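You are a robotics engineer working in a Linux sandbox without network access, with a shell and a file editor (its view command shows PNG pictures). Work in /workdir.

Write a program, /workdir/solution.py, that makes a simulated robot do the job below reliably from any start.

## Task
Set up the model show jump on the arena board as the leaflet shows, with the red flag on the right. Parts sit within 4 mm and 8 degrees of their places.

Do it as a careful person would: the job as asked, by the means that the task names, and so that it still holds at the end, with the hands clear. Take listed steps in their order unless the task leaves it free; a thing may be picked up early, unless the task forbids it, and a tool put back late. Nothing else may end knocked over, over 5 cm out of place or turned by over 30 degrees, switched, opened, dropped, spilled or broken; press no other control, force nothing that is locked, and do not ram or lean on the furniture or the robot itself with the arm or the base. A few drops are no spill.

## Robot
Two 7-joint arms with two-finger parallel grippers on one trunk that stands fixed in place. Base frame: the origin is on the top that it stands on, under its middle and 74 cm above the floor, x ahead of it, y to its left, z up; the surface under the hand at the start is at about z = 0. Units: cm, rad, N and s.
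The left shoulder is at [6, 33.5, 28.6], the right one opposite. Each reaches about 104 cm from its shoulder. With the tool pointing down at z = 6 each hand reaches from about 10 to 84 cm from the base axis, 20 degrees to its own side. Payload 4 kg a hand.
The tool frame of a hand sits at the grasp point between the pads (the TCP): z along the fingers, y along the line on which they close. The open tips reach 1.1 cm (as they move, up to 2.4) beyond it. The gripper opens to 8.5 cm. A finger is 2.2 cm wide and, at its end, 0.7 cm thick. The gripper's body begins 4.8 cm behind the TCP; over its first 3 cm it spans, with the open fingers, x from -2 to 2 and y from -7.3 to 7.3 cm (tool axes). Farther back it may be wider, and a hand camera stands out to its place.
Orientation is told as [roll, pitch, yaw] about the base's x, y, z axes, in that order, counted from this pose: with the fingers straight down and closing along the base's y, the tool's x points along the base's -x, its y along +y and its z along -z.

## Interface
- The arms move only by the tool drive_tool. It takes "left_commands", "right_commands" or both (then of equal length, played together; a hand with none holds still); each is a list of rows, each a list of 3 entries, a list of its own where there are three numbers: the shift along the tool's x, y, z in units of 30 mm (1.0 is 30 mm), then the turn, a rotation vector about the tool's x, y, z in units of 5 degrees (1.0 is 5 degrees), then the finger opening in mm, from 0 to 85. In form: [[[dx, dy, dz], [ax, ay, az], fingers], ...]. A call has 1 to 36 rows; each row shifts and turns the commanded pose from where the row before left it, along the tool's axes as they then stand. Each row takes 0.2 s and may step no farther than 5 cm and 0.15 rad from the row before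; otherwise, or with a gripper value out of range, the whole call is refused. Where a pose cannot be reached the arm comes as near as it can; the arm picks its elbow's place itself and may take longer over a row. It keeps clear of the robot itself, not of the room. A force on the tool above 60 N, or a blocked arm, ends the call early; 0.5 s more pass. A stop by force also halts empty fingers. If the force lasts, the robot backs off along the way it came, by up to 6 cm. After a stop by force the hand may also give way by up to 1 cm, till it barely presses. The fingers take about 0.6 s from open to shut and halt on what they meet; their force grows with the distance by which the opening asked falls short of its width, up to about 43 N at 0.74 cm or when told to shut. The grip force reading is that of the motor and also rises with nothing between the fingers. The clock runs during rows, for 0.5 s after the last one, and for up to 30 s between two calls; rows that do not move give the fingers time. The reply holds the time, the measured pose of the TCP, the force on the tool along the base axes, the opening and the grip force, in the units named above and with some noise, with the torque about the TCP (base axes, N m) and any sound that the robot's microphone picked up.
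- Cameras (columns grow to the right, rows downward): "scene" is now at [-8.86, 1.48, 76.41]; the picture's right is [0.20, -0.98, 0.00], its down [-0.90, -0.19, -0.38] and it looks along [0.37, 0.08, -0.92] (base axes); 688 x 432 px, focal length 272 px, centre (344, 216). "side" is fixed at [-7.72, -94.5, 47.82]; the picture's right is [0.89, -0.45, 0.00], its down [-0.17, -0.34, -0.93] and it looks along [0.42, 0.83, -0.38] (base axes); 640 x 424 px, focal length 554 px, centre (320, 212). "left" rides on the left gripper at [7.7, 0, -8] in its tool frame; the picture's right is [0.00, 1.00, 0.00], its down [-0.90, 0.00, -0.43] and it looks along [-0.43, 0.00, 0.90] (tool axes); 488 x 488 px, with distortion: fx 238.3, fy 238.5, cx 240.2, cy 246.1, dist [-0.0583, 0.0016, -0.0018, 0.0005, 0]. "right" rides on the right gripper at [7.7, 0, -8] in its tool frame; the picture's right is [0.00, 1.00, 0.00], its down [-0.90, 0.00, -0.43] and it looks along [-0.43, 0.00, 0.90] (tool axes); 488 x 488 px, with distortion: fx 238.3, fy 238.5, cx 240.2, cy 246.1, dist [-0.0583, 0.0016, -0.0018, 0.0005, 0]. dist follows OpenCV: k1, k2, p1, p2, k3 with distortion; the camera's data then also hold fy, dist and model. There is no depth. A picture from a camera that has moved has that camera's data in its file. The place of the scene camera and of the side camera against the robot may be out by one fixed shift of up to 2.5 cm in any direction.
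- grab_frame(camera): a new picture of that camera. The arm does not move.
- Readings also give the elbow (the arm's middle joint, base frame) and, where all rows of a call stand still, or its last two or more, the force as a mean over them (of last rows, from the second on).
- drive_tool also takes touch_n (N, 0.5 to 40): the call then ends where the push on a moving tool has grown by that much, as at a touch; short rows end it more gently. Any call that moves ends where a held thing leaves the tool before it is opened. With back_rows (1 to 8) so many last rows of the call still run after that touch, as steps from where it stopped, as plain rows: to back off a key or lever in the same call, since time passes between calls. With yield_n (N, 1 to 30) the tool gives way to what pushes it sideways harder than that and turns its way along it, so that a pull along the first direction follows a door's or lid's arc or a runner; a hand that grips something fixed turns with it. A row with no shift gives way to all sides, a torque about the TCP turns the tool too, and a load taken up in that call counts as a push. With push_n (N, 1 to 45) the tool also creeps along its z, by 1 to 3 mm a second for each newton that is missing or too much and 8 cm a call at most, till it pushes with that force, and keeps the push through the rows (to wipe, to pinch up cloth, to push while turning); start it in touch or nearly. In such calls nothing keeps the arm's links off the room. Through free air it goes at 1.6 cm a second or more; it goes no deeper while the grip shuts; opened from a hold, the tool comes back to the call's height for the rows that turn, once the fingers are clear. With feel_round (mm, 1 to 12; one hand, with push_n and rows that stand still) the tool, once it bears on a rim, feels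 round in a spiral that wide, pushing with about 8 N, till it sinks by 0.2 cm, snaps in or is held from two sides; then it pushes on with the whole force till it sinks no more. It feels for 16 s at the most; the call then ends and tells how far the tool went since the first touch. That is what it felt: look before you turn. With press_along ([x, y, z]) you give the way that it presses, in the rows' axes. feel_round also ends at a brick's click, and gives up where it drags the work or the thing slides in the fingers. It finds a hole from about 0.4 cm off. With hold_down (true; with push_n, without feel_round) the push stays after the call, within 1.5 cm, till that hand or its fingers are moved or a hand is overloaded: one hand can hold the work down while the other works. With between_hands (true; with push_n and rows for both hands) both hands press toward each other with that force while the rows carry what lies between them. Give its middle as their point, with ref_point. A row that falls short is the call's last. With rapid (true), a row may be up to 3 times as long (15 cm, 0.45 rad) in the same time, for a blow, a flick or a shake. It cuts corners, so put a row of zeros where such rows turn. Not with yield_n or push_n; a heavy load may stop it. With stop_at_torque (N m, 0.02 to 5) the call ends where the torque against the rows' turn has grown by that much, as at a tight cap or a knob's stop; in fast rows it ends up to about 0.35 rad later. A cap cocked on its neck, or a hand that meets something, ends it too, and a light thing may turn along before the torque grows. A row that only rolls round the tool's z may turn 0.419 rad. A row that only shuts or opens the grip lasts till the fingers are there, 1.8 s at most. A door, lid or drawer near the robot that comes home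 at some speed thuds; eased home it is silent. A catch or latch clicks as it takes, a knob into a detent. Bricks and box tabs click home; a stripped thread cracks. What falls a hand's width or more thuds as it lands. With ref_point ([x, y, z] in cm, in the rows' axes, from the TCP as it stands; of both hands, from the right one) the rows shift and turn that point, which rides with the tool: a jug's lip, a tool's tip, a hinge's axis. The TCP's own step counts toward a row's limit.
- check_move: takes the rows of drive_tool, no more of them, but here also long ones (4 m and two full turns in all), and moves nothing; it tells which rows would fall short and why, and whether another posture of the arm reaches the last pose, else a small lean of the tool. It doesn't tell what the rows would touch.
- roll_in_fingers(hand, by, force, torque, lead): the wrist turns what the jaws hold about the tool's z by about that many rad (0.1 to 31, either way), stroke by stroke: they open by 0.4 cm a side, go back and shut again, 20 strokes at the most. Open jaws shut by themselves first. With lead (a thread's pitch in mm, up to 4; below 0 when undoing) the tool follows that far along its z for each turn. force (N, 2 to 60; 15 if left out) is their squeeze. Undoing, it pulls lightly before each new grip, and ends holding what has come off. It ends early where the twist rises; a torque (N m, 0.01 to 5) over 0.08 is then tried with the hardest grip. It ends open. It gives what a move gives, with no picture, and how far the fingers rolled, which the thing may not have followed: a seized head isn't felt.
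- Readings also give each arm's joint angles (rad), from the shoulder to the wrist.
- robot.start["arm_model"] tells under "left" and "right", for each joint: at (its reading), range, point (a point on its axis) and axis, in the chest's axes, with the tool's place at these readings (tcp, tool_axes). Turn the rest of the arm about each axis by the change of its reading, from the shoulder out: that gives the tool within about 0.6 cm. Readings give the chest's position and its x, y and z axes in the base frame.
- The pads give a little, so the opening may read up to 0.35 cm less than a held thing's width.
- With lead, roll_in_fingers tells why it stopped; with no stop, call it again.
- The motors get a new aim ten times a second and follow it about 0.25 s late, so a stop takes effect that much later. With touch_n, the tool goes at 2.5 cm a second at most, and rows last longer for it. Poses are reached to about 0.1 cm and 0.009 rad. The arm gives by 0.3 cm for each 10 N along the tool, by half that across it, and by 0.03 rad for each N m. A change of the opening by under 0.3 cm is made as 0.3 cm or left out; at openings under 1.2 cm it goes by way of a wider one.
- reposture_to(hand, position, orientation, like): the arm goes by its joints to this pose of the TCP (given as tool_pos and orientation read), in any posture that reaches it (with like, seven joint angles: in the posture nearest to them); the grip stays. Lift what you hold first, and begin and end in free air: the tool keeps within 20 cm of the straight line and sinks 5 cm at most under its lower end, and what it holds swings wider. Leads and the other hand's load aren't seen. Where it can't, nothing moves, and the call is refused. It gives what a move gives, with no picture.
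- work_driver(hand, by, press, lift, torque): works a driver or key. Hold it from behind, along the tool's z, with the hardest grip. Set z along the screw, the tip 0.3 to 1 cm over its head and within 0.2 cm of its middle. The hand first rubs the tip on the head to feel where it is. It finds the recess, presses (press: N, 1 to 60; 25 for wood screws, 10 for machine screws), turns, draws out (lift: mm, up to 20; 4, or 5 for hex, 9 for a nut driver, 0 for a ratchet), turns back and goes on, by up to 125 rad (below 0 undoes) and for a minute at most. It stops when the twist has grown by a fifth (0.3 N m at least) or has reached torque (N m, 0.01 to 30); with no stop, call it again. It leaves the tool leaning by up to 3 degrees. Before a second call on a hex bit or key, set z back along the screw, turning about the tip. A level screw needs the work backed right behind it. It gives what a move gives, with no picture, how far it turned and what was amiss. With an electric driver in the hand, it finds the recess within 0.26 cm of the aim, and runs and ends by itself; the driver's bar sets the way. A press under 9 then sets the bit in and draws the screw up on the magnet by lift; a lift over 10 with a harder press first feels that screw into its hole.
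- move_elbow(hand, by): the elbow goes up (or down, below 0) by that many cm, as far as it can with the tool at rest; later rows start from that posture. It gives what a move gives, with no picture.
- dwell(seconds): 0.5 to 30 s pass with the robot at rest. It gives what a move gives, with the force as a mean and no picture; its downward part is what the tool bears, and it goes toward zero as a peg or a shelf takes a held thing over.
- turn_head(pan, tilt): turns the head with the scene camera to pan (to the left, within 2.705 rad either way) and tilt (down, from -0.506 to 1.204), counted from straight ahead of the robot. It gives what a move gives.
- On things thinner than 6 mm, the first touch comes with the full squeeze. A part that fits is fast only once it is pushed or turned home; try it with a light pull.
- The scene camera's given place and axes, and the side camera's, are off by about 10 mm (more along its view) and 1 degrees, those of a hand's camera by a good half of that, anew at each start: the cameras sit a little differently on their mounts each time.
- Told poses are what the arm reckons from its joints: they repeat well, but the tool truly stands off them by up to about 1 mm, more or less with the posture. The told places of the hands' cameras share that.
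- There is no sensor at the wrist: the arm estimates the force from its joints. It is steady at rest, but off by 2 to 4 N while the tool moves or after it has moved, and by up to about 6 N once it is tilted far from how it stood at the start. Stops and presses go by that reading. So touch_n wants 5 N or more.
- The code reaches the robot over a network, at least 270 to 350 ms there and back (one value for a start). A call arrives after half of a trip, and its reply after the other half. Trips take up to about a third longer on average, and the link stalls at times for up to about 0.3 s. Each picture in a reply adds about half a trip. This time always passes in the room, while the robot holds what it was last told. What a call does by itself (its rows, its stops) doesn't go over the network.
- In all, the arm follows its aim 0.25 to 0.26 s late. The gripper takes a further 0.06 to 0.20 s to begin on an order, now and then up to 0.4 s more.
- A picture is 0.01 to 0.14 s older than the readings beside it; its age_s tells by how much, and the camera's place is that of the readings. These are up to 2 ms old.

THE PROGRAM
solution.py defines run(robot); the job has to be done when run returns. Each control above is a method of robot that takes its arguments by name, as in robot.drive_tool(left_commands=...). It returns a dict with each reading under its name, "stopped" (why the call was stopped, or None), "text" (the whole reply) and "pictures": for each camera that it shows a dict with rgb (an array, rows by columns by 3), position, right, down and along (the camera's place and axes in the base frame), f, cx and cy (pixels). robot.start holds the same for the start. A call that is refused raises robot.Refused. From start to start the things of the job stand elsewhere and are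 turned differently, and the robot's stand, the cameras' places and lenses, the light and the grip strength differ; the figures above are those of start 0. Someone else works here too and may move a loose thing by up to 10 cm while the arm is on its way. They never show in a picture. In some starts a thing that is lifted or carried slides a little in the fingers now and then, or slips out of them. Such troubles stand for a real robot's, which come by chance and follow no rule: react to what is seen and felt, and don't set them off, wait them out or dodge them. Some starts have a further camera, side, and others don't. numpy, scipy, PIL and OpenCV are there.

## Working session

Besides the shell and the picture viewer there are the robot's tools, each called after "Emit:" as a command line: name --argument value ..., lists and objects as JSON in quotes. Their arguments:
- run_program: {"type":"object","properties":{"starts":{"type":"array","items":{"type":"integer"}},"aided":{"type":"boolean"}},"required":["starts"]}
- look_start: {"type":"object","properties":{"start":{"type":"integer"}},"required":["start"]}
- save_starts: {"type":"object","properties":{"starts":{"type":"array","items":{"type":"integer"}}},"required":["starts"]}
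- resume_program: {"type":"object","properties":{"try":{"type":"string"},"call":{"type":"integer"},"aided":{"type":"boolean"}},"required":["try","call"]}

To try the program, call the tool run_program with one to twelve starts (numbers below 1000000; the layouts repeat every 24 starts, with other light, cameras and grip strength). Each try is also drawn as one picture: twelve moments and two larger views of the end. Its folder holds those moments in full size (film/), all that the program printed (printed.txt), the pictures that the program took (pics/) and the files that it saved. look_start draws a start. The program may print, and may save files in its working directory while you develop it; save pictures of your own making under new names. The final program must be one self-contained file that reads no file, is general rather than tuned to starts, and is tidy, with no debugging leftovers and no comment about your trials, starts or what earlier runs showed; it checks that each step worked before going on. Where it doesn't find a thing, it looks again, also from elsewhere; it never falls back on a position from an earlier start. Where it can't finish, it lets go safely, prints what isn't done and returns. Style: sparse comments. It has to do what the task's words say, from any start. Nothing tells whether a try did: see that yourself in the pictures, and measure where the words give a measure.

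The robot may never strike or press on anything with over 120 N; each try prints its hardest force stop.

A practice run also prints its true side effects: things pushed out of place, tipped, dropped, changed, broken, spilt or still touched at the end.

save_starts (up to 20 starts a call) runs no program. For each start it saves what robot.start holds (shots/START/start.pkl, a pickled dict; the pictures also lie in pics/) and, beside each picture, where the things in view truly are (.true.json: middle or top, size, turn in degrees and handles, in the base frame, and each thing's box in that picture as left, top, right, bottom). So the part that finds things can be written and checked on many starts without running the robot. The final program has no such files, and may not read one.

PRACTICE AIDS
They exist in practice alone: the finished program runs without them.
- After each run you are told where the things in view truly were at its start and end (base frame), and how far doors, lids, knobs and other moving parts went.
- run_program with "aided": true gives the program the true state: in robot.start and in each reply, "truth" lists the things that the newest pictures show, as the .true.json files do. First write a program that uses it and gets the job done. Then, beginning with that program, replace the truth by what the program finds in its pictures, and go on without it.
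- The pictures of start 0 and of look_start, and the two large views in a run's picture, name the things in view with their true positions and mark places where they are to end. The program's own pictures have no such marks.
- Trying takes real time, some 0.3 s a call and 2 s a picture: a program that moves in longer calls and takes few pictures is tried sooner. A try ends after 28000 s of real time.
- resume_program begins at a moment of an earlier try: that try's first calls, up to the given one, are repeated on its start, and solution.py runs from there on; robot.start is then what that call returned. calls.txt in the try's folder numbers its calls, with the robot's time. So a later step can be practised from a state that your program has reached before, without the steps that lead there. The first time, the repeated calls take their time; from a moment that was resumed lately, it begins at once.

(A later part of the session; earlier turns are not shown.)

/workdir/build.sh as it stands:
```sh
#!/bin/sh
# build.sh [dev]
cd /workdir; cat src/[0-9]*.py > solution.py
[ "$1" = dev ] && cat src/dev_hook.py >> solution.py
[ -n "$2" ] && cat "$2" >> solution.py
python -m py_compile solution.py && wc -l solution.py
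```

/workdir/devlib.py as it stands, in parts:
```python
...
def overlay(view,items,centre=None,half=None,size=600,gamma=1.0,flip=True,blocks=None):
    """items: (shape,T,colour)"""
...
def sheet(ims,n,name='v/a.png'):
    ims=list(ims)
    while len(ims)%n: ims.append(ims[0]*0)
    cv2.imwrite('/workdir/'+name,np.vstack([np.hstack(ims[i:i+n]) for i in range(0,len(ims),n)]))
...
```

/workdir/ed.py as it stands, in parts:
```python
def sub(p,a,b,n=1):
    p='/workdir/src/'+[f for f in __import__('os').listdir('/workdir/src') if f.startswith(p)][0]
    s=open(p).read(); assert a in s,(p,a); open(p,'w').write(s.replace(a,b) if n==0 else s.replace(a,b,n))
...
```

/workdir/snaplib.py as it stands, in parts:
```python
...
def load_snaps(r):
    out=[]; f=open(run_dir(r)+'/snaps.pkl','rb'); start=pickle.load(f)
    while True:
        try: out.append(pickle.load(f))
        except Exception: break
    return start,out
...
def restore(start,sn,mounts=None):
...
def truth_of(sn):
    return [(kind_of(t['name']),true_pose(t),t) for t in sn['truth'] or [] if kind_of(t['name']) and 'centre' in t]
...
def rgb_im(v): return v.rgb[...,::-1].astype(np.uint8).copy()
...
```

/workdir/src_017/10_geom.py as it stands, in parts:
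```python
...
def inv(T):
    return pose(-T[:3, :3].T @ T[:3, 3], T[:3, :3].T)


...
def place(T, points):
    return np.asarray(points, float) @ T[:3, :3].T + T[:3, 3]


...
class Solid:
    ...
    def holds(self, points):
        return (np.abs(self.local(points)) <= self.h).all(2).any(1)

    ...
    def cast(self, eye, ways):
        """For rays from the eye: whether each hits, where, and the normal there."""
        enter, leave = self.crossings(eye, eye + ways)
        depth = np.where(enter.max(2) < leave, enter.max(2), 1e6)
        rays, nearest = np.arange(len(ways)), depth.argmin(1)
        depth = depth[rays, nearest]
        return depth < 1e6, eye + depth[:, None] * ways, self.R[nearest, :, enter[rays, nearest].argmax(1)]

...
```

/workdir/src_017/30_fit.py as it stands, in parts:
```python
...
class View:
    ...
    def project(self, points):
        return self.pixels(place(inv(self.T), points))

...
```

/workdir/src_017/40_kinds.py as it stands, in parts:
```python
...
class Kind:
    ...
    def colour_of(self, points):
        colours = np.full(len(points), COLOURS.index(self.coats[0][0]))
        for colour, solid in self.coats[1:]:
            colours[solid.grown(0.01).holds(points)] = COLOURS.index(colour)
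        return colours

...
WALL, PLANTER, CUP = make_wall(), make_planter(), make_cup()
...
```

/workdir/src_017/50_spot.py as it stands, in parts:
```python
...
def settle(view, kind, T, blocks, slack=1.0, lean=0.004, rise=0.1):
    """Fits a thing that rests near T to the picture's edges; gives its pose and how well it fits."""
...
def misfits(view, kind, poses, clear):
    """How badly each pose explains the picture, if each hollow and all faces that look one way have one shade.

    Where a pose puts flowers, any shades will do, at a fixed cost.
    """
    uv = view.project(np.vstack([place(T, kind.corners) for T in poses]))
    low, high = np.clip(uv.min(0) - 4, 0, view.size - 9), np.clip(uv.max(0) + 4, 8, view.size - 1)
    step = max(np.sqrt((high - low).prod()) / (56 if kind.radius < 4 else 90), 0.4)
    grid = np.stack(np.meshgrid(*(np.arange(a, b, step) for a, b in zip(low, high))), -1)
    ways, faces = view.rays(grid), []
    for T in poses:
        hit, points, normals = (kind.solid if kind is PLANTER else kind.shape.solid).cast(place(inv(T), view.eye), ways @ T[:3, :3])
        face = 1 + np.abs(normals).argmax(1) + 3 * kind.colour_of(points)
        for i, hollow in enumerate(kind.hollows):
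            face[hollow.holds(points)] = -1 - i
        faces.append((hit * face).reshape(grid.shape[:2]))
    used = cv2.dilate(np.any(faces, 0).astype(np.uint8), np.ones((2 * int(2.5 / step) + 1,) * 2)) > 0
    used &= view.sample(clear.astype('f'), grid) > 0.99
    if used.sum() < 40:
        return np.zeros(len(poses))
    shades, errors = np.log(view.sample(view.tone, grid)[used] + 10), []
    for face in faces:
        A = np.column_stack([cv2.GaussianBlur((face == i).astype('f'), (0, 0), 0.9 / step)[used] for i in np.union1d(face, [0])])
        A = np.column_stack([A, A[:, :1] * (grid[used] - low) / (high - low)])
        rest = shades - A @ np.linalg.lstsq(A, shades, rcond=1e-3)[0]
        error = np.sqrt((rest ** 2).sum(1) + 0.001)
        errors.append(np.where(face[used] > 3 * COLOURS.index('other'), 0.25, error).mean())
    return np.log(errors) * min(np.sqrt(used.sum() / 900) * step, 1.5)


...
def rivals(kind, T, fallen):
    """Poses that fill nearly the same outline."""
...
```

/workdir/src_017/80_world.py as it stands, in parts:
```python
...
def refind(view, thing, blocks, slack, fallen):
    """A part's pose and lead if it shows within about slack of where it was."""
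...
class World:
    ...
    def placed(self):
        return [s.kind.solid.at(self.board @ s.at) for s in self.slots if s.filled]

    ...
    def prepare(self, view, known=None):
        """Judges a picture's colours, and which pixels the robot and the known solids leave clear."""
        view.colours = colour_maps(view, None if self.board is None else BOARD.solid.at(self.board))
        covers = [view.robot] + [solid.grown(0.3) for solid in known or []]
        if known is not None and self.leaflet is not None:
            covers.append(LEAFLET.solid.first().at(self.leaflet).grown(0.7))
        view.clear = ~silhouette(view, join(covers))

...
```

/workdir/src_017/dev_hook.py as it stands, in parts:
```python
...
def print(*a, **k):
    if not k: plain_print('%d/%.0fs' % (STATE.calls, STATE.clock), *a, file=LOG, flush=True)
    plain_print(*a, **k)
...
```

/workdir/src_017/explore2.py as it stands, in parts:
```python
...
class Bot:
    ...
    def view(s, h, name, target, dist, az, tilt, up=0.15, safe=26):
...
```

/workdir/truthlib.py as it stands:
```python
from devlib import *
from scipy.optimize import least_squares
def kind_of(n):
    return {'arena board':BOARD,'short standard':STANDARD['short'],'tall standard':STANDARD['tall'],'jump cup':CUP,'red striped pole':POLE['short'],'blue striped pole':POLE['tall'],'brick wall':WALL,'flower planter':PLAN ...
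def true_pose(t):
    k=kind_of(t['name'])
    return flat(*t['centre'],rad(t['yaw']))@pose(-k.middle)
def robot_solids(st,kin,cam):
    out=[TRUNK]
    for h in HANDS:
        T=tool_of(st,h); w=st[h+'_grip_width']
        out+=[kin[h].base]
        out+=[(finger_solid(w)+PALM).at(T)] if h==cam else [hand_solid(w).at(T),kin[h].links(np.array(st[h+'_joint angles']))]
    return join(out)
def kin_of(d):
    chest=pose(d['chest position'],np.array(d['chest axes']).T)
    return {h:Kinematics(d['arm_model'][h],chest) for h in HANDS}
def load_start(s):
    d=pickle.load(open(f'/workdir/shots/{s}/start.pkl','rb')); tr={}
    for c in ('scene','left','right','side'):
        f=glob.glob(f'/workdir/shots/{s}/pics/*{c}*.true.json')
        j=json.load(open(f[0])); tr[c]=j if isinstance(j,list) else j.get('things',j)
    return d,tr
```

View /workdir/runs/024_start65/film.png

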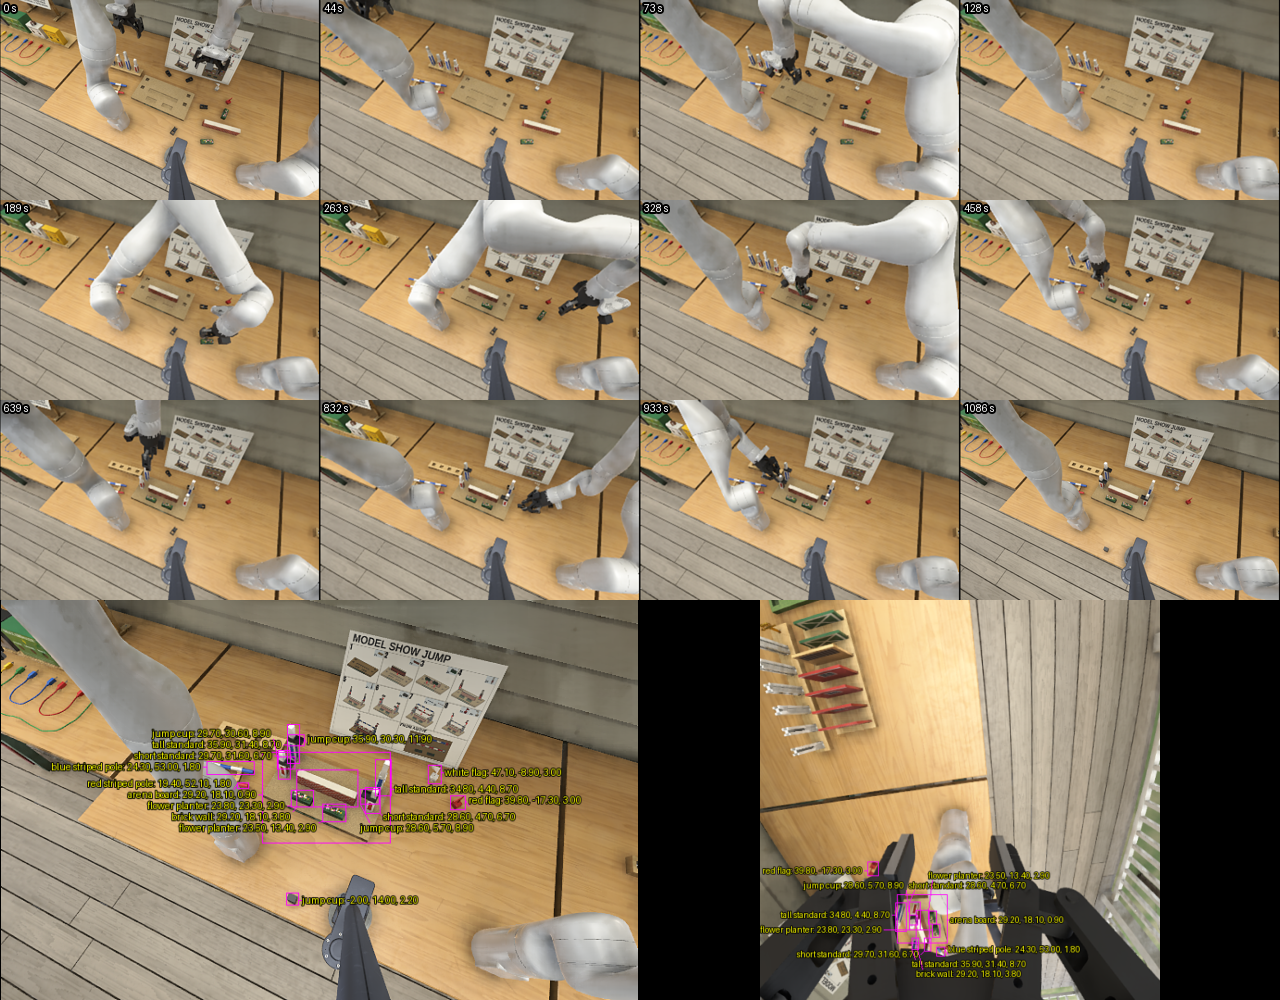

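```bash
cd /workdir && awk '/^372\/1037s choose/{n++} n>=1' runs/024_start65/log.txt | grep -v "choose" | cut -c1-260 | head -30; cat snaplib.py
```

```text
373/1044s     repos l travel>reposture 0 [33.73 14.66 33.09] y-7.8 t15.0 err [0.02 0.01 0.03] 0.17 w 8.53 F [-0.3, 0.0, 0.2] q [ 0.5  0.2  0.   1.6 -0.1  1.6 -0.3]  
374/1047s     repos l travel>reposture 0 [37.27 39.   39.01] y27.5 t10.0 err [0.02 0.02 0.04] 0.27 w 8.53 F [0.9, 0.7, 0.2] q [-0.2  0.1  0.1  1.5 -0.1  1.7 -0.2]  
375/1050s     repos l travel>reposture 0 [22.71 57.14 44.67] y63.6 t5.1 err [-0.03 -0.02 -0.01] 0.31 w 8.53 F [-0.2, -0.3, -0.2] q [-0.9  0.   0.2  1.4 -0.   1.8 -0.1]  
376/1053s     repos l travel>reposture 0 [ 1.45 58.57 50.02] y99.9 t0.2 err [-0.04 -0.02  0.02] 0.26 w 8.53 F [0.1, -0.2, -0.6] q [-1.7 -0.1  0.1  1.3  0.   1.9  0. ]  
377/1061s     drive r approach>travel 36 [31.36  2.92 23.03] y124.2 t42.4 err [-0.28  0.06 -0.  ] 0.47 w 5.04 F [-1.9, -0.6, 2.1] q [ 0.1  0.8 -0.8  1.5 -0.1  1.3  1.5]  
378/1064s     drive r approach>travel 12 [ 6.85 14.14  9.73] y179.8 t53.5 err [-0.01  0.14 -0.05] 0.59 w 5.04 F [-2.0, 0.5, 4.2] q [ 0.6  1.2 -1.   1.5  0.   1.1  1.9]  
379/1064s PIC 113 right _run_code><module>>approach
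379/1064s observe ('lack', [], [('cup', '[-1.18 14.05  3.2 ] y-6.3 t90.0', 0.13, 0.09)]) (0.5s)
380/1083s     drive r park>travel 36 [ 25.73 -60.88  41.15] y-30.2 t8.1 err [-0.24  0.01  0.17] 0.59 w 5.04 F [0.4, 0.7, 1.2] q [-0.9  0.2  0.1  1.4 -0.1  1.8  0.5]  
381/1086s     drive r park>travel 10 [  1.46 -58.74  50.02] y-99.6 t0.0 err [-0.02 -0.12  0.02] 0.39 w 5.04 F [-0.5, -0.2, -0.3] q [-1.2 -0.1  0.4  1.3  0.   1.9 -0.1]  
381/1086s Trying again: the cup wasn't seen well enough to take.
381/1086s Trying again: the cup wasn't seen well enough to take.
381/1086s Trying again: the cup wasn't seen well enough to take.
381/1086s Trying again: the cup wasn't seen well enough to take.
381/1086s Trying again: the cup wasn't seen well enough to take.
381/1086s Trying again: the cup wasn't seen well enough to take.
381/1086s Trying again: the cup wasn't seen well enough to take.
381/1086s Trying again: the cup wasn't seen well enough to take.
381/1086s Stopping: the cup wasn't seen well enough to take.
381/1086s Not done: the cup on the right tall standard, the red pole, the blue pole, the red flag, the white flag.
381/1086s sim 1086 s, real 1494 s, 114 pictures
from truthlib import *
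KINDS={k.name:k for k in KIT}
def run_dir(r): return sorted(glob.glob('/workdir/runs/%03d_*'%r))[0] if isinstance(r,int) else r
def load_snaps(r):
    out=[]; f=open(run_dir(r)+'/snaps.pkl','rb'); start=pickle.load(f)
    while True:
        try: out.append(pickle.load(f))
        except Exception: break
    return start,out
class Stub:
    class Refused(Exception): pass
    def __init__(s,start,sn): s.start=start; s.sn=sn
    def grab_frame(s,camera):
        pic=dict(s.sn['pic']); pic['rgb']=cv2.imdecode(pic['rgb'],-1); return {'pictures':{camera:pic}}
def restore(start,sn,mounts=None):
    job=Job(Stub(start,sn)); w=job.world
    w.board,w.house,w.leaflet,w.unseen=sn['board'],sn['house'],sn['leaflet'],sn['unseen']; w.stands=[Solid(*s) for s in sn['stands']]
    w.loose=[Thing(KINDS[k],T,e) for k,T,e,d in sn['loose']]
    for t,l in zip(w.loose,sn['loose']): t.doubt=l[3]
    for s in w.slots: s.filled=s.name in sn['filled']
    w.fallen={KINDS[k] for k in sn['fallen']}; job.scene_mount=(mounts or sn)['scene_mount']; job.margin=sn['margin']
    for a in job.arms:
        d=sn['arms'][a.name]
        for k in ('tool','aim','q','width','opening','mount','hold'): setattr(a,k,d[k])
        if mounts: a.mount=mounts['arms'][a.name]['mount']
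        a.load=d['load'] and Thing(KINDS[d['load']],np.eye(4),0)
        if w.house is not None: job.choose_rest(a)
        if sn['busy']==a.name: job.busy=a
    arm=None if sn['cam']=='scene' else job.arms[sn['cam']=='right']
    return job,arm,job.look(arm)
def truth_of(sn):
    return [(kind_of(t['name']),true_pose(t),t) for t in sn['truth'] or [] if kind_of(t['name']) and 'centre' in t]
def maps_im(v):
    pal=np.array([(0,0,255),(0,200,0),(255,0,0),(255,255,255),(0,0,0),(90,160,190),(60,120,170)],float)
    c=v.colours[...,:7]; im=(c@pal)/np.maximum(c.sum(2,keepdims=True),1)
    im[~v.clear]=im[~v.clear]*0.5+np.array([100,0,100])*0.5
    return im.astype(np.uint8)
def rgb_im(v): return v.rgb[...,::-1].astype(np.uint8).copy()
def fitsize(im,w,h):
    k=min(w/im.shape[1],h/im.shape[0]); r=cv2.resize(im,None,fx=k,fy=k,interpolation=cv2.INTER_AREA if k<1 else cv2.INTER_CUBIC)[:h,:w]
    o=np.zeros((h,w,3),np.uint8); o[:r.shape[0],:r.shape[1]]=r; return o
def draw(im,v,items,col=(255,255,0)):
    for k,T in items:
        for u in shown_edges(v,k.shape,inv(v.T)@T,None)[1]: im[int(round(u[1])),int(round(u[0]))]=col
    return im
```

```bash
cd /workdir && export OMP_NUM_THREADS=1 && cat h13.py && cat > k1.py <<'E'
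from snaplib import *
start,sn=load_snaps('/workdir/runs/024_start65')
ims=[]
for i in (109,110,111,112,113):
    job,arm,v=restore(start,sn[i]); w=job.world
    w.prepare(v,w.placed())
    tr=[T for k,T,t in truth_of(sn[i]) if k is CUP and T[0,3]<5]
    th=[t for t in w.loose if t.kind is CUP]
    print(i,[np.round(T[:3],2).tolist() for T in tr])
    if not tr: continue
    T=tr[0]
    ps=[T]+rivals(CUP,T,True)
    fits=[settle(v,CUP,P,v.robot,0.3) for P in ps]
    print(np.round(misfits(v,CUP,[f[0] for f in fits],v.clear),2),np.round([f[1] for f in fits],2))
    uv=v.project(place(T,CUP.middle)[None])[0].astype(int)
    im=rgb_im(v); r=40
    im=np.pad(im,((r,r),(r,r),(0,0)))[uv[1]:uv[1]+2*r,uv[0]:uv[0]+2*r]
    ims.append(cv2.resize(np.clip(im*1.5,0,255).astype(np.uint8),(320,320),interpolation=cv2.INTER_CUBIC))
cv2.imwrite('v/a.png',np.hstack(ims))
E
./build.sh >/dev/null; python k1.py
```

```text
from snaplib import *
# usage: h13.py run x y z half idx... -> crops round a point, with the things believed after that picture
d=sys.argv[1]; d=int(d) if d.isdigit() else d; p=np.array([float(a) for a in sys.argv[2:5]]); half=float(sys.argv[5]); idx=[int(a) for a in sys.argv[6:]]
start,S=load_snaps(d); ims=[]
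for i in idx:
    job,arm,v=restore(start,S[i])
    nx=S[min(i+1,len(S)-1)]
    items=[(KINDS[k].shape,T,(0,0,255) if dd else (0,255,255)) for k,T,e,dd in nx['loose'] if np.linalg.norm(T[:3,3]-p)<half+8]
    im=overlay(v,items,centre=v.project(p),half=half*v.f[0]/np.linalg.norm(p-v.eye),size=400)
    cv2.putText(im,'%d call %d'%(i,S[i]['call']),(4,14),0,.5,(0,0,255)); ims.append(im)
sheet(ims,4)
109 [[[-1.0, -0.05, 0.0, -0.95], [0.05, -1.0, 0.0, 13.94], [0.0, 0.0, 1.0, 1.4]]]
[-0.7  -0.59 -0.65 -0.61 -0.51 -0.53 -0.92 -0.92] [0.36 0.4  0.34 0.36 0.3  0.39 0.47 0.5 ]
110 [[[-1.0, -0.05, 0.0, -0.95], [0.05, -1.0, 0.0, 13.94], [0.0, 0.0, 1.0, 1.4]]]
[-1.08 -0.91 -0.91 -1.06 -0.66 -0.58 -0.75 -0.77] [0.43 0.42 0.37 0.48 0.41 0.53 0.65 0.47]
111 [[[-1.0, -0.05, 0.0, -0.95], [0.05, -1.0, 0.0, 13.94], [0.0, 0.0, 1.0, 1.4]]]
[-1.06 -0.93 -0.69 -0.98 -0.73 -0.72 -0.64 -0.66] [0.42 0.39 0.29 0.34 0.41 0.43 0.41 0.38]
112 [[[-1.0, -0.05, 0.0, -0.95], [0.05, -1.0, 0.0, 13.94], [0.0, 0.0, 1.0, 1.4]]]
[-0.47 -0.48 -0.36 -0.38 -0.36 -0.45 -0.34 -0.37] [0.32 0.32 0.34 0.34 0.32 0.36 0.37 0.36]
113 [[[-1.0, -0.05, 0.0, -0.95], [0.05, -1.0, 0.0, 13.94], [0.0, 0.0, 1.0, 1.4]]]
[-0.87 -0.72 -0.64 -1.14 -0.39 -0.36 -0.32 -0.3 ] [0.41 0.47 0.35 0.31 0.31 0.26 0.34 0.4 ]
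```

View /workdir/v/a.png

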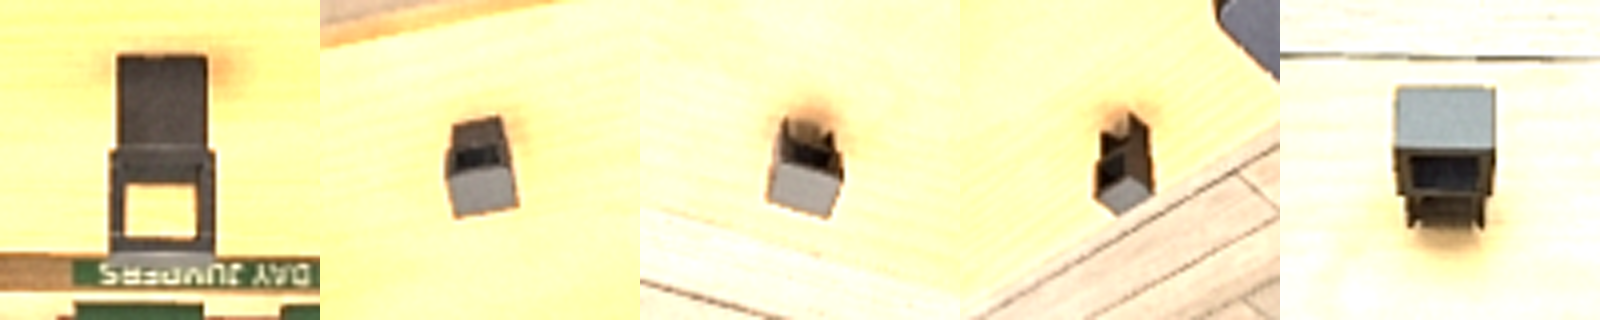

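```bash
cd /workdir && export OMP_NUM_THREADS=1 && cat > k2.py <<'E'
from snaplib import *
start,sn=load_snaps('/workdir/runs/024_start65')
job,arm,v=restore(start,sn[113]); w=job.world
w.prepare(v,w.placed())
th=[t for t in w.loose if t.kind is CUP][0]
th.lead=0.63
print(np.round(th.T,2), th.error)
T=th.T
ps=[T]+rivals(CUP,T,True)
fits=[settle(v,CUP,P,v.robot,0.5) for P in ps]
print(np.round(misfits(v,CUP,[f[0] for f in fits],v.clear),2),np.round([f[1] for f in fits],2))
r=refind(v,th,v.robot,0.33,True); print(np.round(r[0],2),r[1])
ims=[overlay(v,[(CUP.shape,P,(0,255,255))],centre=v.project(place(T,CUP.middle)),half=40,size=400) for P in (T,fits[0][0],r[0])]
sheet(ims,3)
E
python k2.py
```

```text
[[ 0.   -0.    1.   -2.76]
 [ 0.    1.    0.   13.98]
 [-1.    0.    0.    3.14]
 [ 0.    0.    0.    1.  ]] 0.3
[-1.07 -1.87 -0.98 -0.88 -0.59 -0.56 -0.67 -0.63] [0.88 0.87 0.51 0.5  0.42 0.41 0.36 0.43]
[[ 0.    0.01 -1.   -1.18]
 [-0.   -1.   -0.01 14.04]
 [-1.    0.   -0.    3.19]
 [ 0.    0.    0.    1.  ]] 0.089550344325525
```

View /workdir/v/a.png

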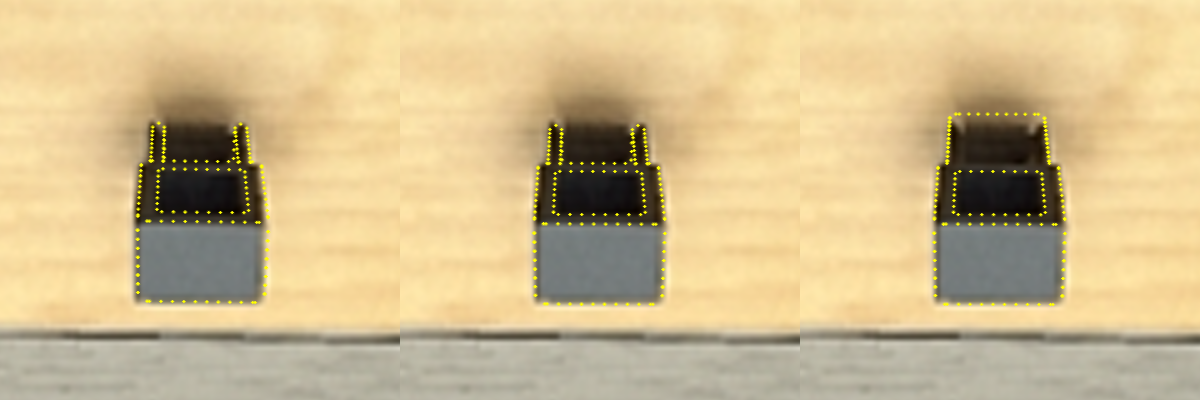

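```bash
cd /workdir && export OMP_NUM_THREADS=1 && for d in runs/0{08,09,10,11,12,13,14,15,16,17,18,21}_*; do [ -f $d/log.txt ] && grep -q DROP $d/log.txt 2>/dev/null && continue; [ -f $d/log.txt ] && grep -B2 "slipped out" $d/log.txt | cut -c1-170 | sed "s|^|${d#runs/} |"; done; cat c1.py | head -40; cat ed.py
```

```text
011_start1 216/466s     drive l <module>>take 8 [38.07 62.4  22.17] y99.0 t0.3 err [ 0.01 -0.05  0.05] 0.38 w 1.4 F [-1.0, 1.8, -1.4] q [-0.9  0.4 -0.2  1.7  0.1  1.1 -1.1]  
011_start1 217/471s     drive l fit_in>travel 31 [46.49 27.23 24.41] y-19.0 t0.5 err [ 9.11 18.12  4.02] 67.67 w 0.59 F [-0.3, 2.6, 0.3] q [-0.4  0.4 -0.8  1.7  0.3  1.2 -0.1] TOUCH
011_start1 217/471s Trying again: the tall standard slipped out of the fingers.
011_start1 --
011_start1 428/1101s     repos l travel>reposture 0 [29.93 55.81 35.44] y66.9 t15.4 err [-0.02  0.02 -0.01] 0.25 w 8.53 F [-1.2, 1.9, 1.5] q [-0.3  0.3  0.6  1.5 -0.1  1.7 -0.2]  
011_start1 429/1104s     drive l park>travel 12 [ 1.46 58.66 50.  ] y100.0 t0.2 err [-0.04  0.04  0.  ] 0.16 w 8.53 F [0.8, 1.5, 1.2] q [-0.7 -0.2  0.8  1.3  0.1  1.9 -0.2]  
011_start1 429/1104s Trying again: the cup slipped out of the fingers.
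011_start1 --
011_start1 570/1631s     drive l look_from>travel 16 [25.61 20.21 29.84] y-57.5 t35.1 err [-0.   -0.   -0.02] 0.15 w 8.48 F [0.3, 3.4, 1.4] q [0.8 0.3 0.  1.7 0.1 1.7 0.2]  
011_start1 571/1637s     drive l park>travel 23 [ 1.45 58.59 50.  ] y100.3 t0.3 err [-0.05 -0.03  0.  ] 0.43 w 8.48 F [0.5, 1.8, 1.4] q [-0.4 -0.2  0.9  1.3  0.2  1.9 -0.3]  
011_start1 571/1637s Stopping: the cup slipped out of the fingers.
011_start16 267/634s     drive l look_from>travel 6 [20.1  -0.75 30.07] y-159.6 t0.1 err [0.   0.07 0.07] 0.12 w 8.5 F [0.1, -1.7, 0.5] q [ 0.5  0.2 -0.8  1.7  0.2  1.3  1.4]  
011_start16 268/642s     drive l park>travel 36 [ 3.57 59.43 49.64] y93.0 t0.3 err [0.09 0.08 0.17] 0.30 w 8.5 F [1.2, 0.1, 0.2] q [-0.9 -0.1  0.6  1.3  0.1  1.9 -0.1]  
011_start16 268/642s Trying again: the planter slipped out of the fingers.
011_start16 --
011_start16 359/995s     drive l look_from>travel 13 [ 4.53 59.4  27.76] y101.9 t20.2 err [-0.01  0.11 -0.09] 0.26 w 8.5 F [2.7, 0.1, -0.7] q [-2.  -0.3 -0.3  2.3 -0.1  0.8 -0. ]  
011_start16 360/997s     drive l park>travel 8 [ 1.51 58.67 49.96] y99.8 t0.2 err [ 0.02  0.06 -0.04] 0.30 w 8.5 F [-0.1, -0.1, 0.2] q [-2.  -0.1 -0.2  1.3 -0.   1.9  0. ]  
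011_start16 360/997s Trying again: the planter slipped out of the fingers.
011_start16 --
011_start16 498/1443s     drive l look_from>travel 19 [-0.37 59.83 27.87] y-16.8 t19.9 err [-0.04 -0.01  0.02] 0.25 w 8.5 F [0.6, -1.8, 0.1] q [-2.2  0.1 -0.1  1.9 -0.2  1.4  2.4]  
011_start16 499/1448s     drive l park>travel 18 [ 1.5  58.65 49.96] y100.0 t0.2 err [ 0.01  0.04 -0.04] 0.16 w 8.5 F [0.2, 0.0, -1.2] q [-2.  -0.1 -0.2  1.3 -0.   1.9  0. ]  
011_start16 499/1448s Trying again: the planter slipped out of the fingers.
018_start26 92/274s     drive r <module>>take 8 [ 26.97 -29.93   8.85] y21.9 t11.8 err [ 0.01 -0.01  0.02] 0.14 w 5.98 F [1.8, -0.2, -1.8] q [0.2 0.4 0.1 2.4 0.  0.6 0.2]  
018_start26 93/277s     drive r fit_in>travel 36 [ 30.74 -25.91  21.05] y46.2 t9.6 err [  8.48 -48.87   0.2 ] 176.50 w 5.0 F [1.8, -0.7, 0.6] q [ 0.3  0.1 -0.   2.1  0.1  1.1  0.4] T
018_start26 93/277s Trying again: the planter slipped out of the fingers.
from snaplib import *
start,S=load_snaps('runs/023_start56'); ims=[]
R=spin(Z*rad(2))@np.column_stack([X,Z,-Y])
T0=pose(np.array([42,9.85,1.09])-R@CUP.middle,R)
show=[int(a) for a in sys.argv[1:]]
for i in range(160,186):
    job,arm,v=restore(start,S[i]); job.world.prepare(v,job.world.placed())
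    blocks=v.robot
    T,e=settle(v,CUP,T0,blocks,0.5)
    fits=[(T,e)]+[settle(v,CUP,F,blocks,0.3) for F in rivals(CUP,T,True)]
    c=misfits(v,CUP,[f[0] for f in fits],v.clear)
    j=1+np.argmin(c[1:]); 
    print(i,'d %.0f'%np.linalg.norm(v.eye-T[:3,3]),'true e %.2f'%e,'rival e %.2f'%fits[j][1],'lead %.2f'%(c[j]-c[0]),'max rival e %.2f'%max(f[1] for f in fits[1:]),fits[j][0][:3,0].round(2),fits[j][0][:3,2].round(1))
    if i in show:
        p=place(T,CUP.middle)
        for F in (T,fits[j][0]): ims.append(overlay(v,[(CUP.shape,F,(0,255,255))],centre=v.project(p),half=3*v.f[0]/np.linalg.norm(p-v.eye),size=400,gamma=0.5))
if ims: sheet(ims,4)

def sub(p,a,b,n=1):
    p='/workdir/src/'+[f for f in __import__('os').listdir('/workdir/src') if f.startswith(p)][0]
    s=open(p).read(); assert a in s,(p,a); open(p,'w').write(s.replace(a,b) if n==0 else s.replace(a,b,n))
def cut(p,a,b,new):
    p='/workdir/src/'+[f for f in __import__('os').listdir('/workdir/src') if f.startswith(p)][0]
    s=open(p).read(); i=s.index(a); j=s.index(b,i+1) if b else len(s); open(p,'w').write(s[:i]+new+s[j:])
```

```bash
cd /workdir && cat fdrop.py fake.py; cat c4.py
```

```text
"""Planner test: one part lies somewhere in a random rest; how many moves till it is placed?"""
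from fake import *
def scenario(n,seed,kindname=None):
    rng=np.random.default_rng(1000*n+seed); f,job=make(n); w=job.world; job.busy=job.arms[0]
    for a in job.arms: job.park(a)
    cand=[i for i,s in enumerate(w.slots) if kindname is None or kindname in s.kind.name]
    i=int(rng.choice(cand)); kind=w.slots[i].kind
    for s in w.slots[:i]:
        s.filled=True; ts=[t for t in w.loose if t.kind is s.kind]
        if ts: w.remove(ts[0])
    ts=[t for t in w.loose if t.kind is kind]
    if not ts: return None
    for s in w.slots[i+1:]:
        if s.kind is kind and len(ts)>1: s.filled=True; w.remove(ts.pop())
    t=ts[0]; w.remove(t); a=t.T[:3,3]; b=(w.board@w.slots[i].at)[:3,3]
    for _ in range(500):
        p=a+(b-a)*rng.uniform(0.1,1)+rng.normal(0,6,3); R=kind.rests[rng.integers(len(kind.rests))]
        if kind in STANDARD.values(): R=kind.rests[1]
        if kind is WALL and rng.random()<0.6: R=kind.rests[1]
        on=(np.abs(place(inv(w.board),p)[:2])<[15.5,8]).all()
        T=flat(p[0],p[1],0,rng.uniform(0,6.3))@kind.resting(R,BOARD_TOP+0.02 if on else 0)
        if kind.solid.at(T).gap(w.things()+w.fixtures(0)+job.arms[0].kin.base+job.arms[1].kin.base,1)>=0: break
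    else: return None
    w.loose.append(Thing(kind,T,0.1)); return f,job,kind,T,on,w.slots[i]
def trial(n,seed,kindname=None):
    sc=scenario(n,seed,kindname)
    if not sc: return
    f,job,kind,T,on,goal=sc; w=job.world; log=[]; t0=time.time(); ok=False
    gap=kind.solid.at(T).gap(join(w.placed()+w.stands+[t.solid for t in w.loose[:-1]]+([] if on else [BOARD.solid.at(w.board)])),9)
    for it in range(8):
        slots=[s for s in w.slots if s.kind is kind and not s.filled]
        if not slots: ok=True; break
        try:
            plan=job.choose([t for t in w.loose if t.kind is kind],slots)
            if plan is None:
                t=[t for t in w.loose if t.kind is kind][0]; T0=t.T; f.touchy=True
                if not job.drag_clear(t): raise Trouble('no way')
                log.append('DRAG%.0f'%apart(T0,t.T)); continue
            log.append('%s%s:%s%.0f(%.1f)'%('' if plan.thing.kind is kind else plan.thing.kind.name,'' if plan.goal.kind else '>S%.0f'%plan.goal.T[2,2],plan.arm.name[0],np.degrees(np.arccos(-plan.grasp.tool[2,2])),plan.cost))
            carry(f,job,plan,log)
        except Trouble as e:
            log.append('TROUBLE %s'%e); break
    print(n,seed,'ok  ' if ok else 'FAIL',kind.name,'up',T[2,:3].round(0)+0,'board' if on else 'bench',place(inv(w.board),T[:3,3])[:2].round(),'gap %.1f'%gap,'cpu %.0f'%(time.time()-t0),' '.join(log),flush=True)
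if __name__=='__main__':
    seeds=range(int(sys.argv[1]),int(sys.argv[2])); kn=sys.argv[3] if len(sys.argv)>3 else None
    for seed in seeds:
        for n in range(24): trial(n,seed,kn)
"""Kinematic stand-in: tests planning and routes with the true layout."""
from truthlib import *
import truthlib, devlib
SM=pickle.load(open('/workdir/startmounts.pkl','rb'))
class Fake:
    class Refused(Exception): pass
    def __init__(s,n):
        s.start,s.tr=load_start(n); s.kin=kin_of(s.start); s.st={k:v for k,v in s.start.items() if k!='pictures'}
        s.T={h:tool_of(s.st,h) for h in HANDS}; s.clock=0; s.nrep=0; s.job=None; s.minroom=9
    def put(s,h,T,q):
        s.T[h]=T; s.st[h+'_tool_pos']=T[:3,3].tolist(); s.st[h+'_orientation']=Rotation.from_matrix(T[:3,:3]@DOWN).as_euler('xyz').tolist(); s.st[h+'_joint angles']=q.tolist()
    def drive_tool(s,**kw):
        h='left' if 'left_commands' in kw else 'right'; rows=kw[h+'_commands']; assert 1<=len(rows)<=36
        T=s.T[h]; P=[]
        for d,a,g in rows:
            assert np.linalg.norm(d)*3<=5.0 and np.linalg.norm(a)*rad(5)<=0.15,(d,a)
            T=T@pose(np.array(d)*3,spin(np.array(a)*rad(5))); P.append(T)
        q=s.kin[h].follow(np.array(s.st[h+'_joint angles']),P); r=s.kin[h].room(q).min(); s.minroom=min(s.minroom,r)
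        s.put(h,T,q[-1]); s.clock+=0.2*len(rows)+0.9
        s.st[h+'_grip_width']=max(g/10,s.width.get(h,0)); s.st['stopped']='touch' if kw.get('touch_n')==5 else None
        return s.st
    width={}
    def reposture_to(s,hand,position,orientation,like):
        s.clock+=1+np.abs(np.array(like)-s.st[hand+'_joint angles']).max()/0.33; s.nrep+=1
        s.put(hand,pose(position,Rotation.from_euler('xyz',orientation).as_matrix()@DOWN),np.array(like)); return s.st
def layout(f,n):
    things={}
    for c in f.tr:
        for t in f.tr[c]:
            if 'centre' in t and kind_of(t['name']): things[(t['name'],tuple(np.round(t['centre'],0)))]=t
    return [(kind_of(t['name']),true_pose(t)) for t in things.values()]
def make(n):
    f=Fake(n); f.width={}; job=Job(f); w=job.world
    for k,T in layout(f,n):
        if k is BOARD: w.board=T
        else:
            if k not in POLE.values() and k not in STANDARD.values(): T[2,3]=0
            w.loose.append(Thing(k,T,0.1))
    v=View(f.start['pictures']['scene'],SM[n,'scene']); v.robot=robot_solids(f.start,f.kin,'scene').grown(0.6)
    w.see_room(v); job.overview=v
    job.margin=1.2
    for a in job.arms: job.choose_rest(a)
    return f,job
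def carry(f,job,plan,log):
    arm,tool=plan.arm,plan.grasp.tool; w=job.world
    job.use(arm); arm.opening=max(plan.opening,5)
    arm.travel(backed_off(tool),job.space(arm),[tool]+lift_poses(tool))
    f.width[arm.name]=plan.grasp.width; job.study=lambda a,t,h: h; job.take(plan)
    g=plan.goal; t=g.T@plan.turn@inv(arm.hold)
    arm.travel(shifted(t,g.hover*Z),job.space(arm),[t]); arm.move(t)
    kind=arm.load.kind; arm.width=plan.grasp.width
    job.let_go(arm); f.width[arm.name]=0
    if g.kind: g.filled=True
    else: w.loose.append(Thing(kind,g.T@plan.turn,0.1))
def test(n,verbose=False):
    f,job=make(n); w=job.world; log=[]; t00=time.time()
    job.busy=job.arms[0]
    for a in job.arms: job.park(a)
    log.append('rest %s'%[a.rest.T[:2,3].round() for a in job.arms][1])
    for it in range(40):
        slots=next(filter(None,([s for s in st if not s.filled] for st in w.steps)),None)
        if slots is None: break
        t0=time.time()
        try:
            plan=job.choose([t for t in w.loose if t.kind is slots[0].kind],slots)
            if plan is None: raise Trouble('no way')
            tilt=np.degrees(np.arccos(-plan.grasp.tool[2,2]))
            tag='%s%s:%s%.0f'%(plan.thing.kind.name.split()[-1][:4],'' if plan.goal.kind else '>STAGE',plan.arm.name[0],tilt)+('(c%.1f)'%plan.cost if plan.cost>3 else '')
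            log.append(tag); r0=f.nrep
            carry(f,job,plan,log)
            if f.nrep>r0: log[-1]+='*'
            if time.time()-t0>6: log[-1]+='[%.0fs]'%(time.time()-t0)
        except Trouble as e:
            log.append('TROUBLE %s'%e); break
    print(n,'done' if slots is None else 'FAIL','sim %.0f cpu %.0f room %.2f'%(f.clock,time.time()-t00,f.minroom),' '.join(log),flush=True)
    return f,job
if __name__=='__main__':
    for n in (map(int,sys.argv[1:]) if sys.argv[1:] else range(24)): test(n)
from snaplib import *
import re
for run in sys.argv[1:]:
    start,S=load_snaps(run); pic=-1; groups=[]; cur=[]
    for line in open(run+'/log.txt'):
        m=re.search(r'PIC (\d+) \S+ (\S+)',line)
        if m:
            if 'examine' in m.group(2): cur.append(int(m.group(1)))
            else: cur=[]
        m=re.search(r"triangulate \('([a-z ]+)', '\[([^\]]*)\]",line)
        if m and len(cur)==3: groups.append((m.group(1),np.array(m.group(2).split(),float),list(cur)))
    for name,p,idx in groups:
        kind=KINDS[name]; views=[]
        for i in idx:
            job,arm,v=restore(start,S[i]); w=job.world
            th=min((t for t in w.loose if t.kind is kind),key=lambda t:np.linalg.norm(t.T[:3,3]-p))
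            known=w.placed()+[t.solid for t,r in zip(w.loose,S[i].get('rough',[0]*20)) if t is not th and not t.doubt and not r]; w.prepare(v,known); views.append(v)
        T,e,l=triangulate(views,kind,th.T,restore(start,S[idx[0]-1])[2].eye,join(known+[BOARD.solid.at(w.board)]))
        c=place(T,kind.middle); tr=[t for i in idx for k,_,t in truth_of(S[i]) if k is kind]
        t=min(tr,key=lambda t:np.linalg.norm(np.array(t['centre'])-c)) if tr else None
        tilt=np.degrees(np.arccos(np.clip(T[2,2],-1,1)))
        bad=t is None or np.linalg.norm(np.array(t['centre'])-c)>0.45 or (abs(tilt-t['tilt'])>12 and 'pole' not in name)
        print('BAD' if bad else 'ok ',run[5:],idx[0],name,c.round(1),'tilt %.0f'%tilt,'x',T[:3,0].round(1),'z',T[:3,2].round(1),t and (t['centre'],t['tilt']),'e %.2f lead %.2f'%(e.mean(),l),flush=True)
```

```bash
cd /workdir && export OMP_NUM_THREADS=1 && python - <<'E'
from ed import *
sub('50', """        hit, points, normals = (kind.solid if kind is PLANTER else kind.shape.solid).cast(place(inv(T), view.eye), ways @ T[:3, :3])
        face = 1 + np.abs(normals).argmax(1) + 3 * kind.colour_of(points)
        for i, hollow in enumerate(kind.hollows):
            face[hollow.holds(points)] = -1 - i
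        faces.append((hit * face).reshape(grid.shape[:2]))
""", """        rays = place(inv(T), view.eye), ways @ T[:3, :3]
        hit, points, normals = (kind.solid if kind is PLANTER else kind.shape.solid).cast(*rays)
        face = hit * (1 + np.abs(normals).argmax(1) + 3 * kind.colour_of(points))
        for i, hollow in enumerate(kind.hollows):
            face[hollow.holds(points)] = -1 - 2 * i
            face[hollow.cast(*rays)[0] & ~hit] = -2 - 2 * i
        faces.append(face.reshape(grid.shape[:2]))
""")
sub('50', "if each hollow and all faces that look one way have one shade.", "if faces that look one way, each hollow and its ground have one shade.")
E
./build.sh; python k2.py | sed -n 5,12p; python c1.py | cut -c1-80; cat c2.py
```

```text
2363 solution.py
[-1.88 -1.87 -1.13 -0.88 -0.59 -0.56 -0.67 -0.63] [0.88 0.87 0.51 0.5  0.42 0.41 0.36 0.43]
[[ 0.   -0.01  1.   -2.79]
 [ 0.    1.    0.01 14.03]
 [-1.    0.    0.    3.17]
 [ 0.    0.    0.    1.  ]] 0.7217161964668579
160 d 33 true e 0.76 rival e 0.82 lead -0.01 max rival e 0.82 [0.99 0.11 0.  ] [
161 d 33 true e 0.80 rival e 0.76 lead 0.06 max rival e 0.76 [ 0.99  0.1  -0.  ]
162 d 42 true e 0.85 rival e 0.77 lead 0.04 max rival e 0.77 [ 1.    0.08 -0.  ]
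163 d 42 true e 0.80 rival e 0.71 lead 0.01 max rival e 0.71 [ 1.    0.09 -0.  ]
164 d 22 true e 0.71 rival e 0.61 lead 0.31 max rival e 0.61 [ 1.    0.05 -0.  ]
165 d 19 true e 0.84 rival e 0.66 lead 0.32 max rival e 0.66 [1.   0.09 0.  ] [-
166 d 19 true e 0.70 rival e 0.66 lead 0.30 max rival e 0.66 [1.   0.07 0.  ] [-
167 d 21 true e 0.78 rival e 0.77 lead 0.12 max rival e 0.77 [1.  0.1 0. ] [-0.1
168 d 20 true e 0.85 rival e 0.60 lead 0.23 max rival e 0.61 [1.  0.1 0. ] [-0.1
169 d 35 true e 0.85 rival e 0.70 lead 0.13 max rival e 0.72 [1.   0.07 0.  ] [-
170 d 21 true e 0.76 rival e 0.47 lead 0.26 max rival e 0.66 [-1.   -0.02 -0.  ]
171 d 35 true e 0.81 rival e 0.83 lead -0.03 max rival e 0.83 [ 0.99  0.11 -0.  
172 d 20 true e 0.75 rival e 0.61 lead 0.19 max rival e 0.61 [1.   0.09 0.  ] [-
173 d 22 true e 0.69 rival e 0.75 lead 0.14 max rival e 0.75 [0.99 0.1  0.  ] [-
174 d 20 true e 0.84 rival e 0.63 lead 0.19 max rival e 0.63 [1.  0.1 0. ] [-0.1
175 d 36 true e 0.88 rival e 0.74 lead 0.14 max rival e 0.74 [1.   0.05 0.  ] [-
176 d 19 true e 0.83 rival e 0.63 lead 0.28 max rival e 0.63 [1.   0.09 0.  ] [-
177 d 21 true e 0.74 rival e 0.78 lead 0.19 max rival e 0.78 [1.   0.09 0.  ] [-
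178 d 20 true e 0.82 rival e 0.60 lead 0.19 max rival e 0.60 [1.   0.09 0.  ] [-
179 d 22 true e 0.74 rival e 0.48 lead 0.38 max rival e 0.70 [-1.   -0.02 -0.  ]
180 d 19 true e 0.79 rival e 0.65 lead 0.14 max rival e 0.65 [1.  0.1 0. ] [-0.1
181 d 19 true e 0.80 rival e 0.51 lead 0.41 max rival e 0.69 [-1.   -0.02 -0.  ]
182 d 19 true e 0.80 rival e 0.60 lead 0.17 max rival e 0.60 [1.   0.09 0.  ] [-
183 d 19 true e 0.76 rival e 0.80 lead 0.17 max rival e 0.80 [0.99 0.1  0.  ] [-
184 d 18 true e 0.88 rival e 0.62 lead 0.18 max rival e 0.68 [1.   0.09 0.  ] [-
185 d 11 true e 0.72 rival e 0.45 lead 0.14 max rival e 0.45 [ 1.    0.09 -0.  ]
from snaplib import *
H=CUP.hollows
def leads(v,T0,fallen):
    T,e=settle(v,CUP,T0,v.robot,0.5)
    fits=[(T,e)]+[settle(v,CUP,F,v.robot,0.3) for F in rivals(CUP,T,fallen)]
    out=[]
    for h in ((),H):
        CUP.hollows=h; c=misfits(v,CUP,[f[0] for f in fits],v.clear); out.append(c[1:].min()-c[0])
    return out,e
res=[]
for run in sys.argv[1:]:
    start,S=load_snaps(run)
    for i,sn in enumerate(S):
        if sn['cam']=='scene' or sn['where'][-1] not in('approach','look_from') or sn['call']<45: continue
        ts=[t for t in sn['truth'] or [] if t['name']=='jump cup' and t['tilt']==0 and t['centre'][2]<1]
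        if not ts: continue
        job,arm,v=restore(start,sn); job.world.prepare(v,job.world.placed())
        for t in ts:
            T0=true_pose(t); d=np.linalg.norm(v.eye-T0[:3,3]); (wh,),(cl,),_=agreement(v,CUP,T0)
            if cl<0.9*wh or d>(24 if i%3 else 40): continue
            a,e=leads(v,T0,False); b,e=leads(v,T0,True); res.append([d,*a,*b])
res=np.array(res)
for name,m in (('near',res[:,0]<24),('far',res[:,0]>=24)):
    print(name,m.sum()); print(np.percentile(res[m,1:],[0,5,25,50],axis=0).round(2))
```

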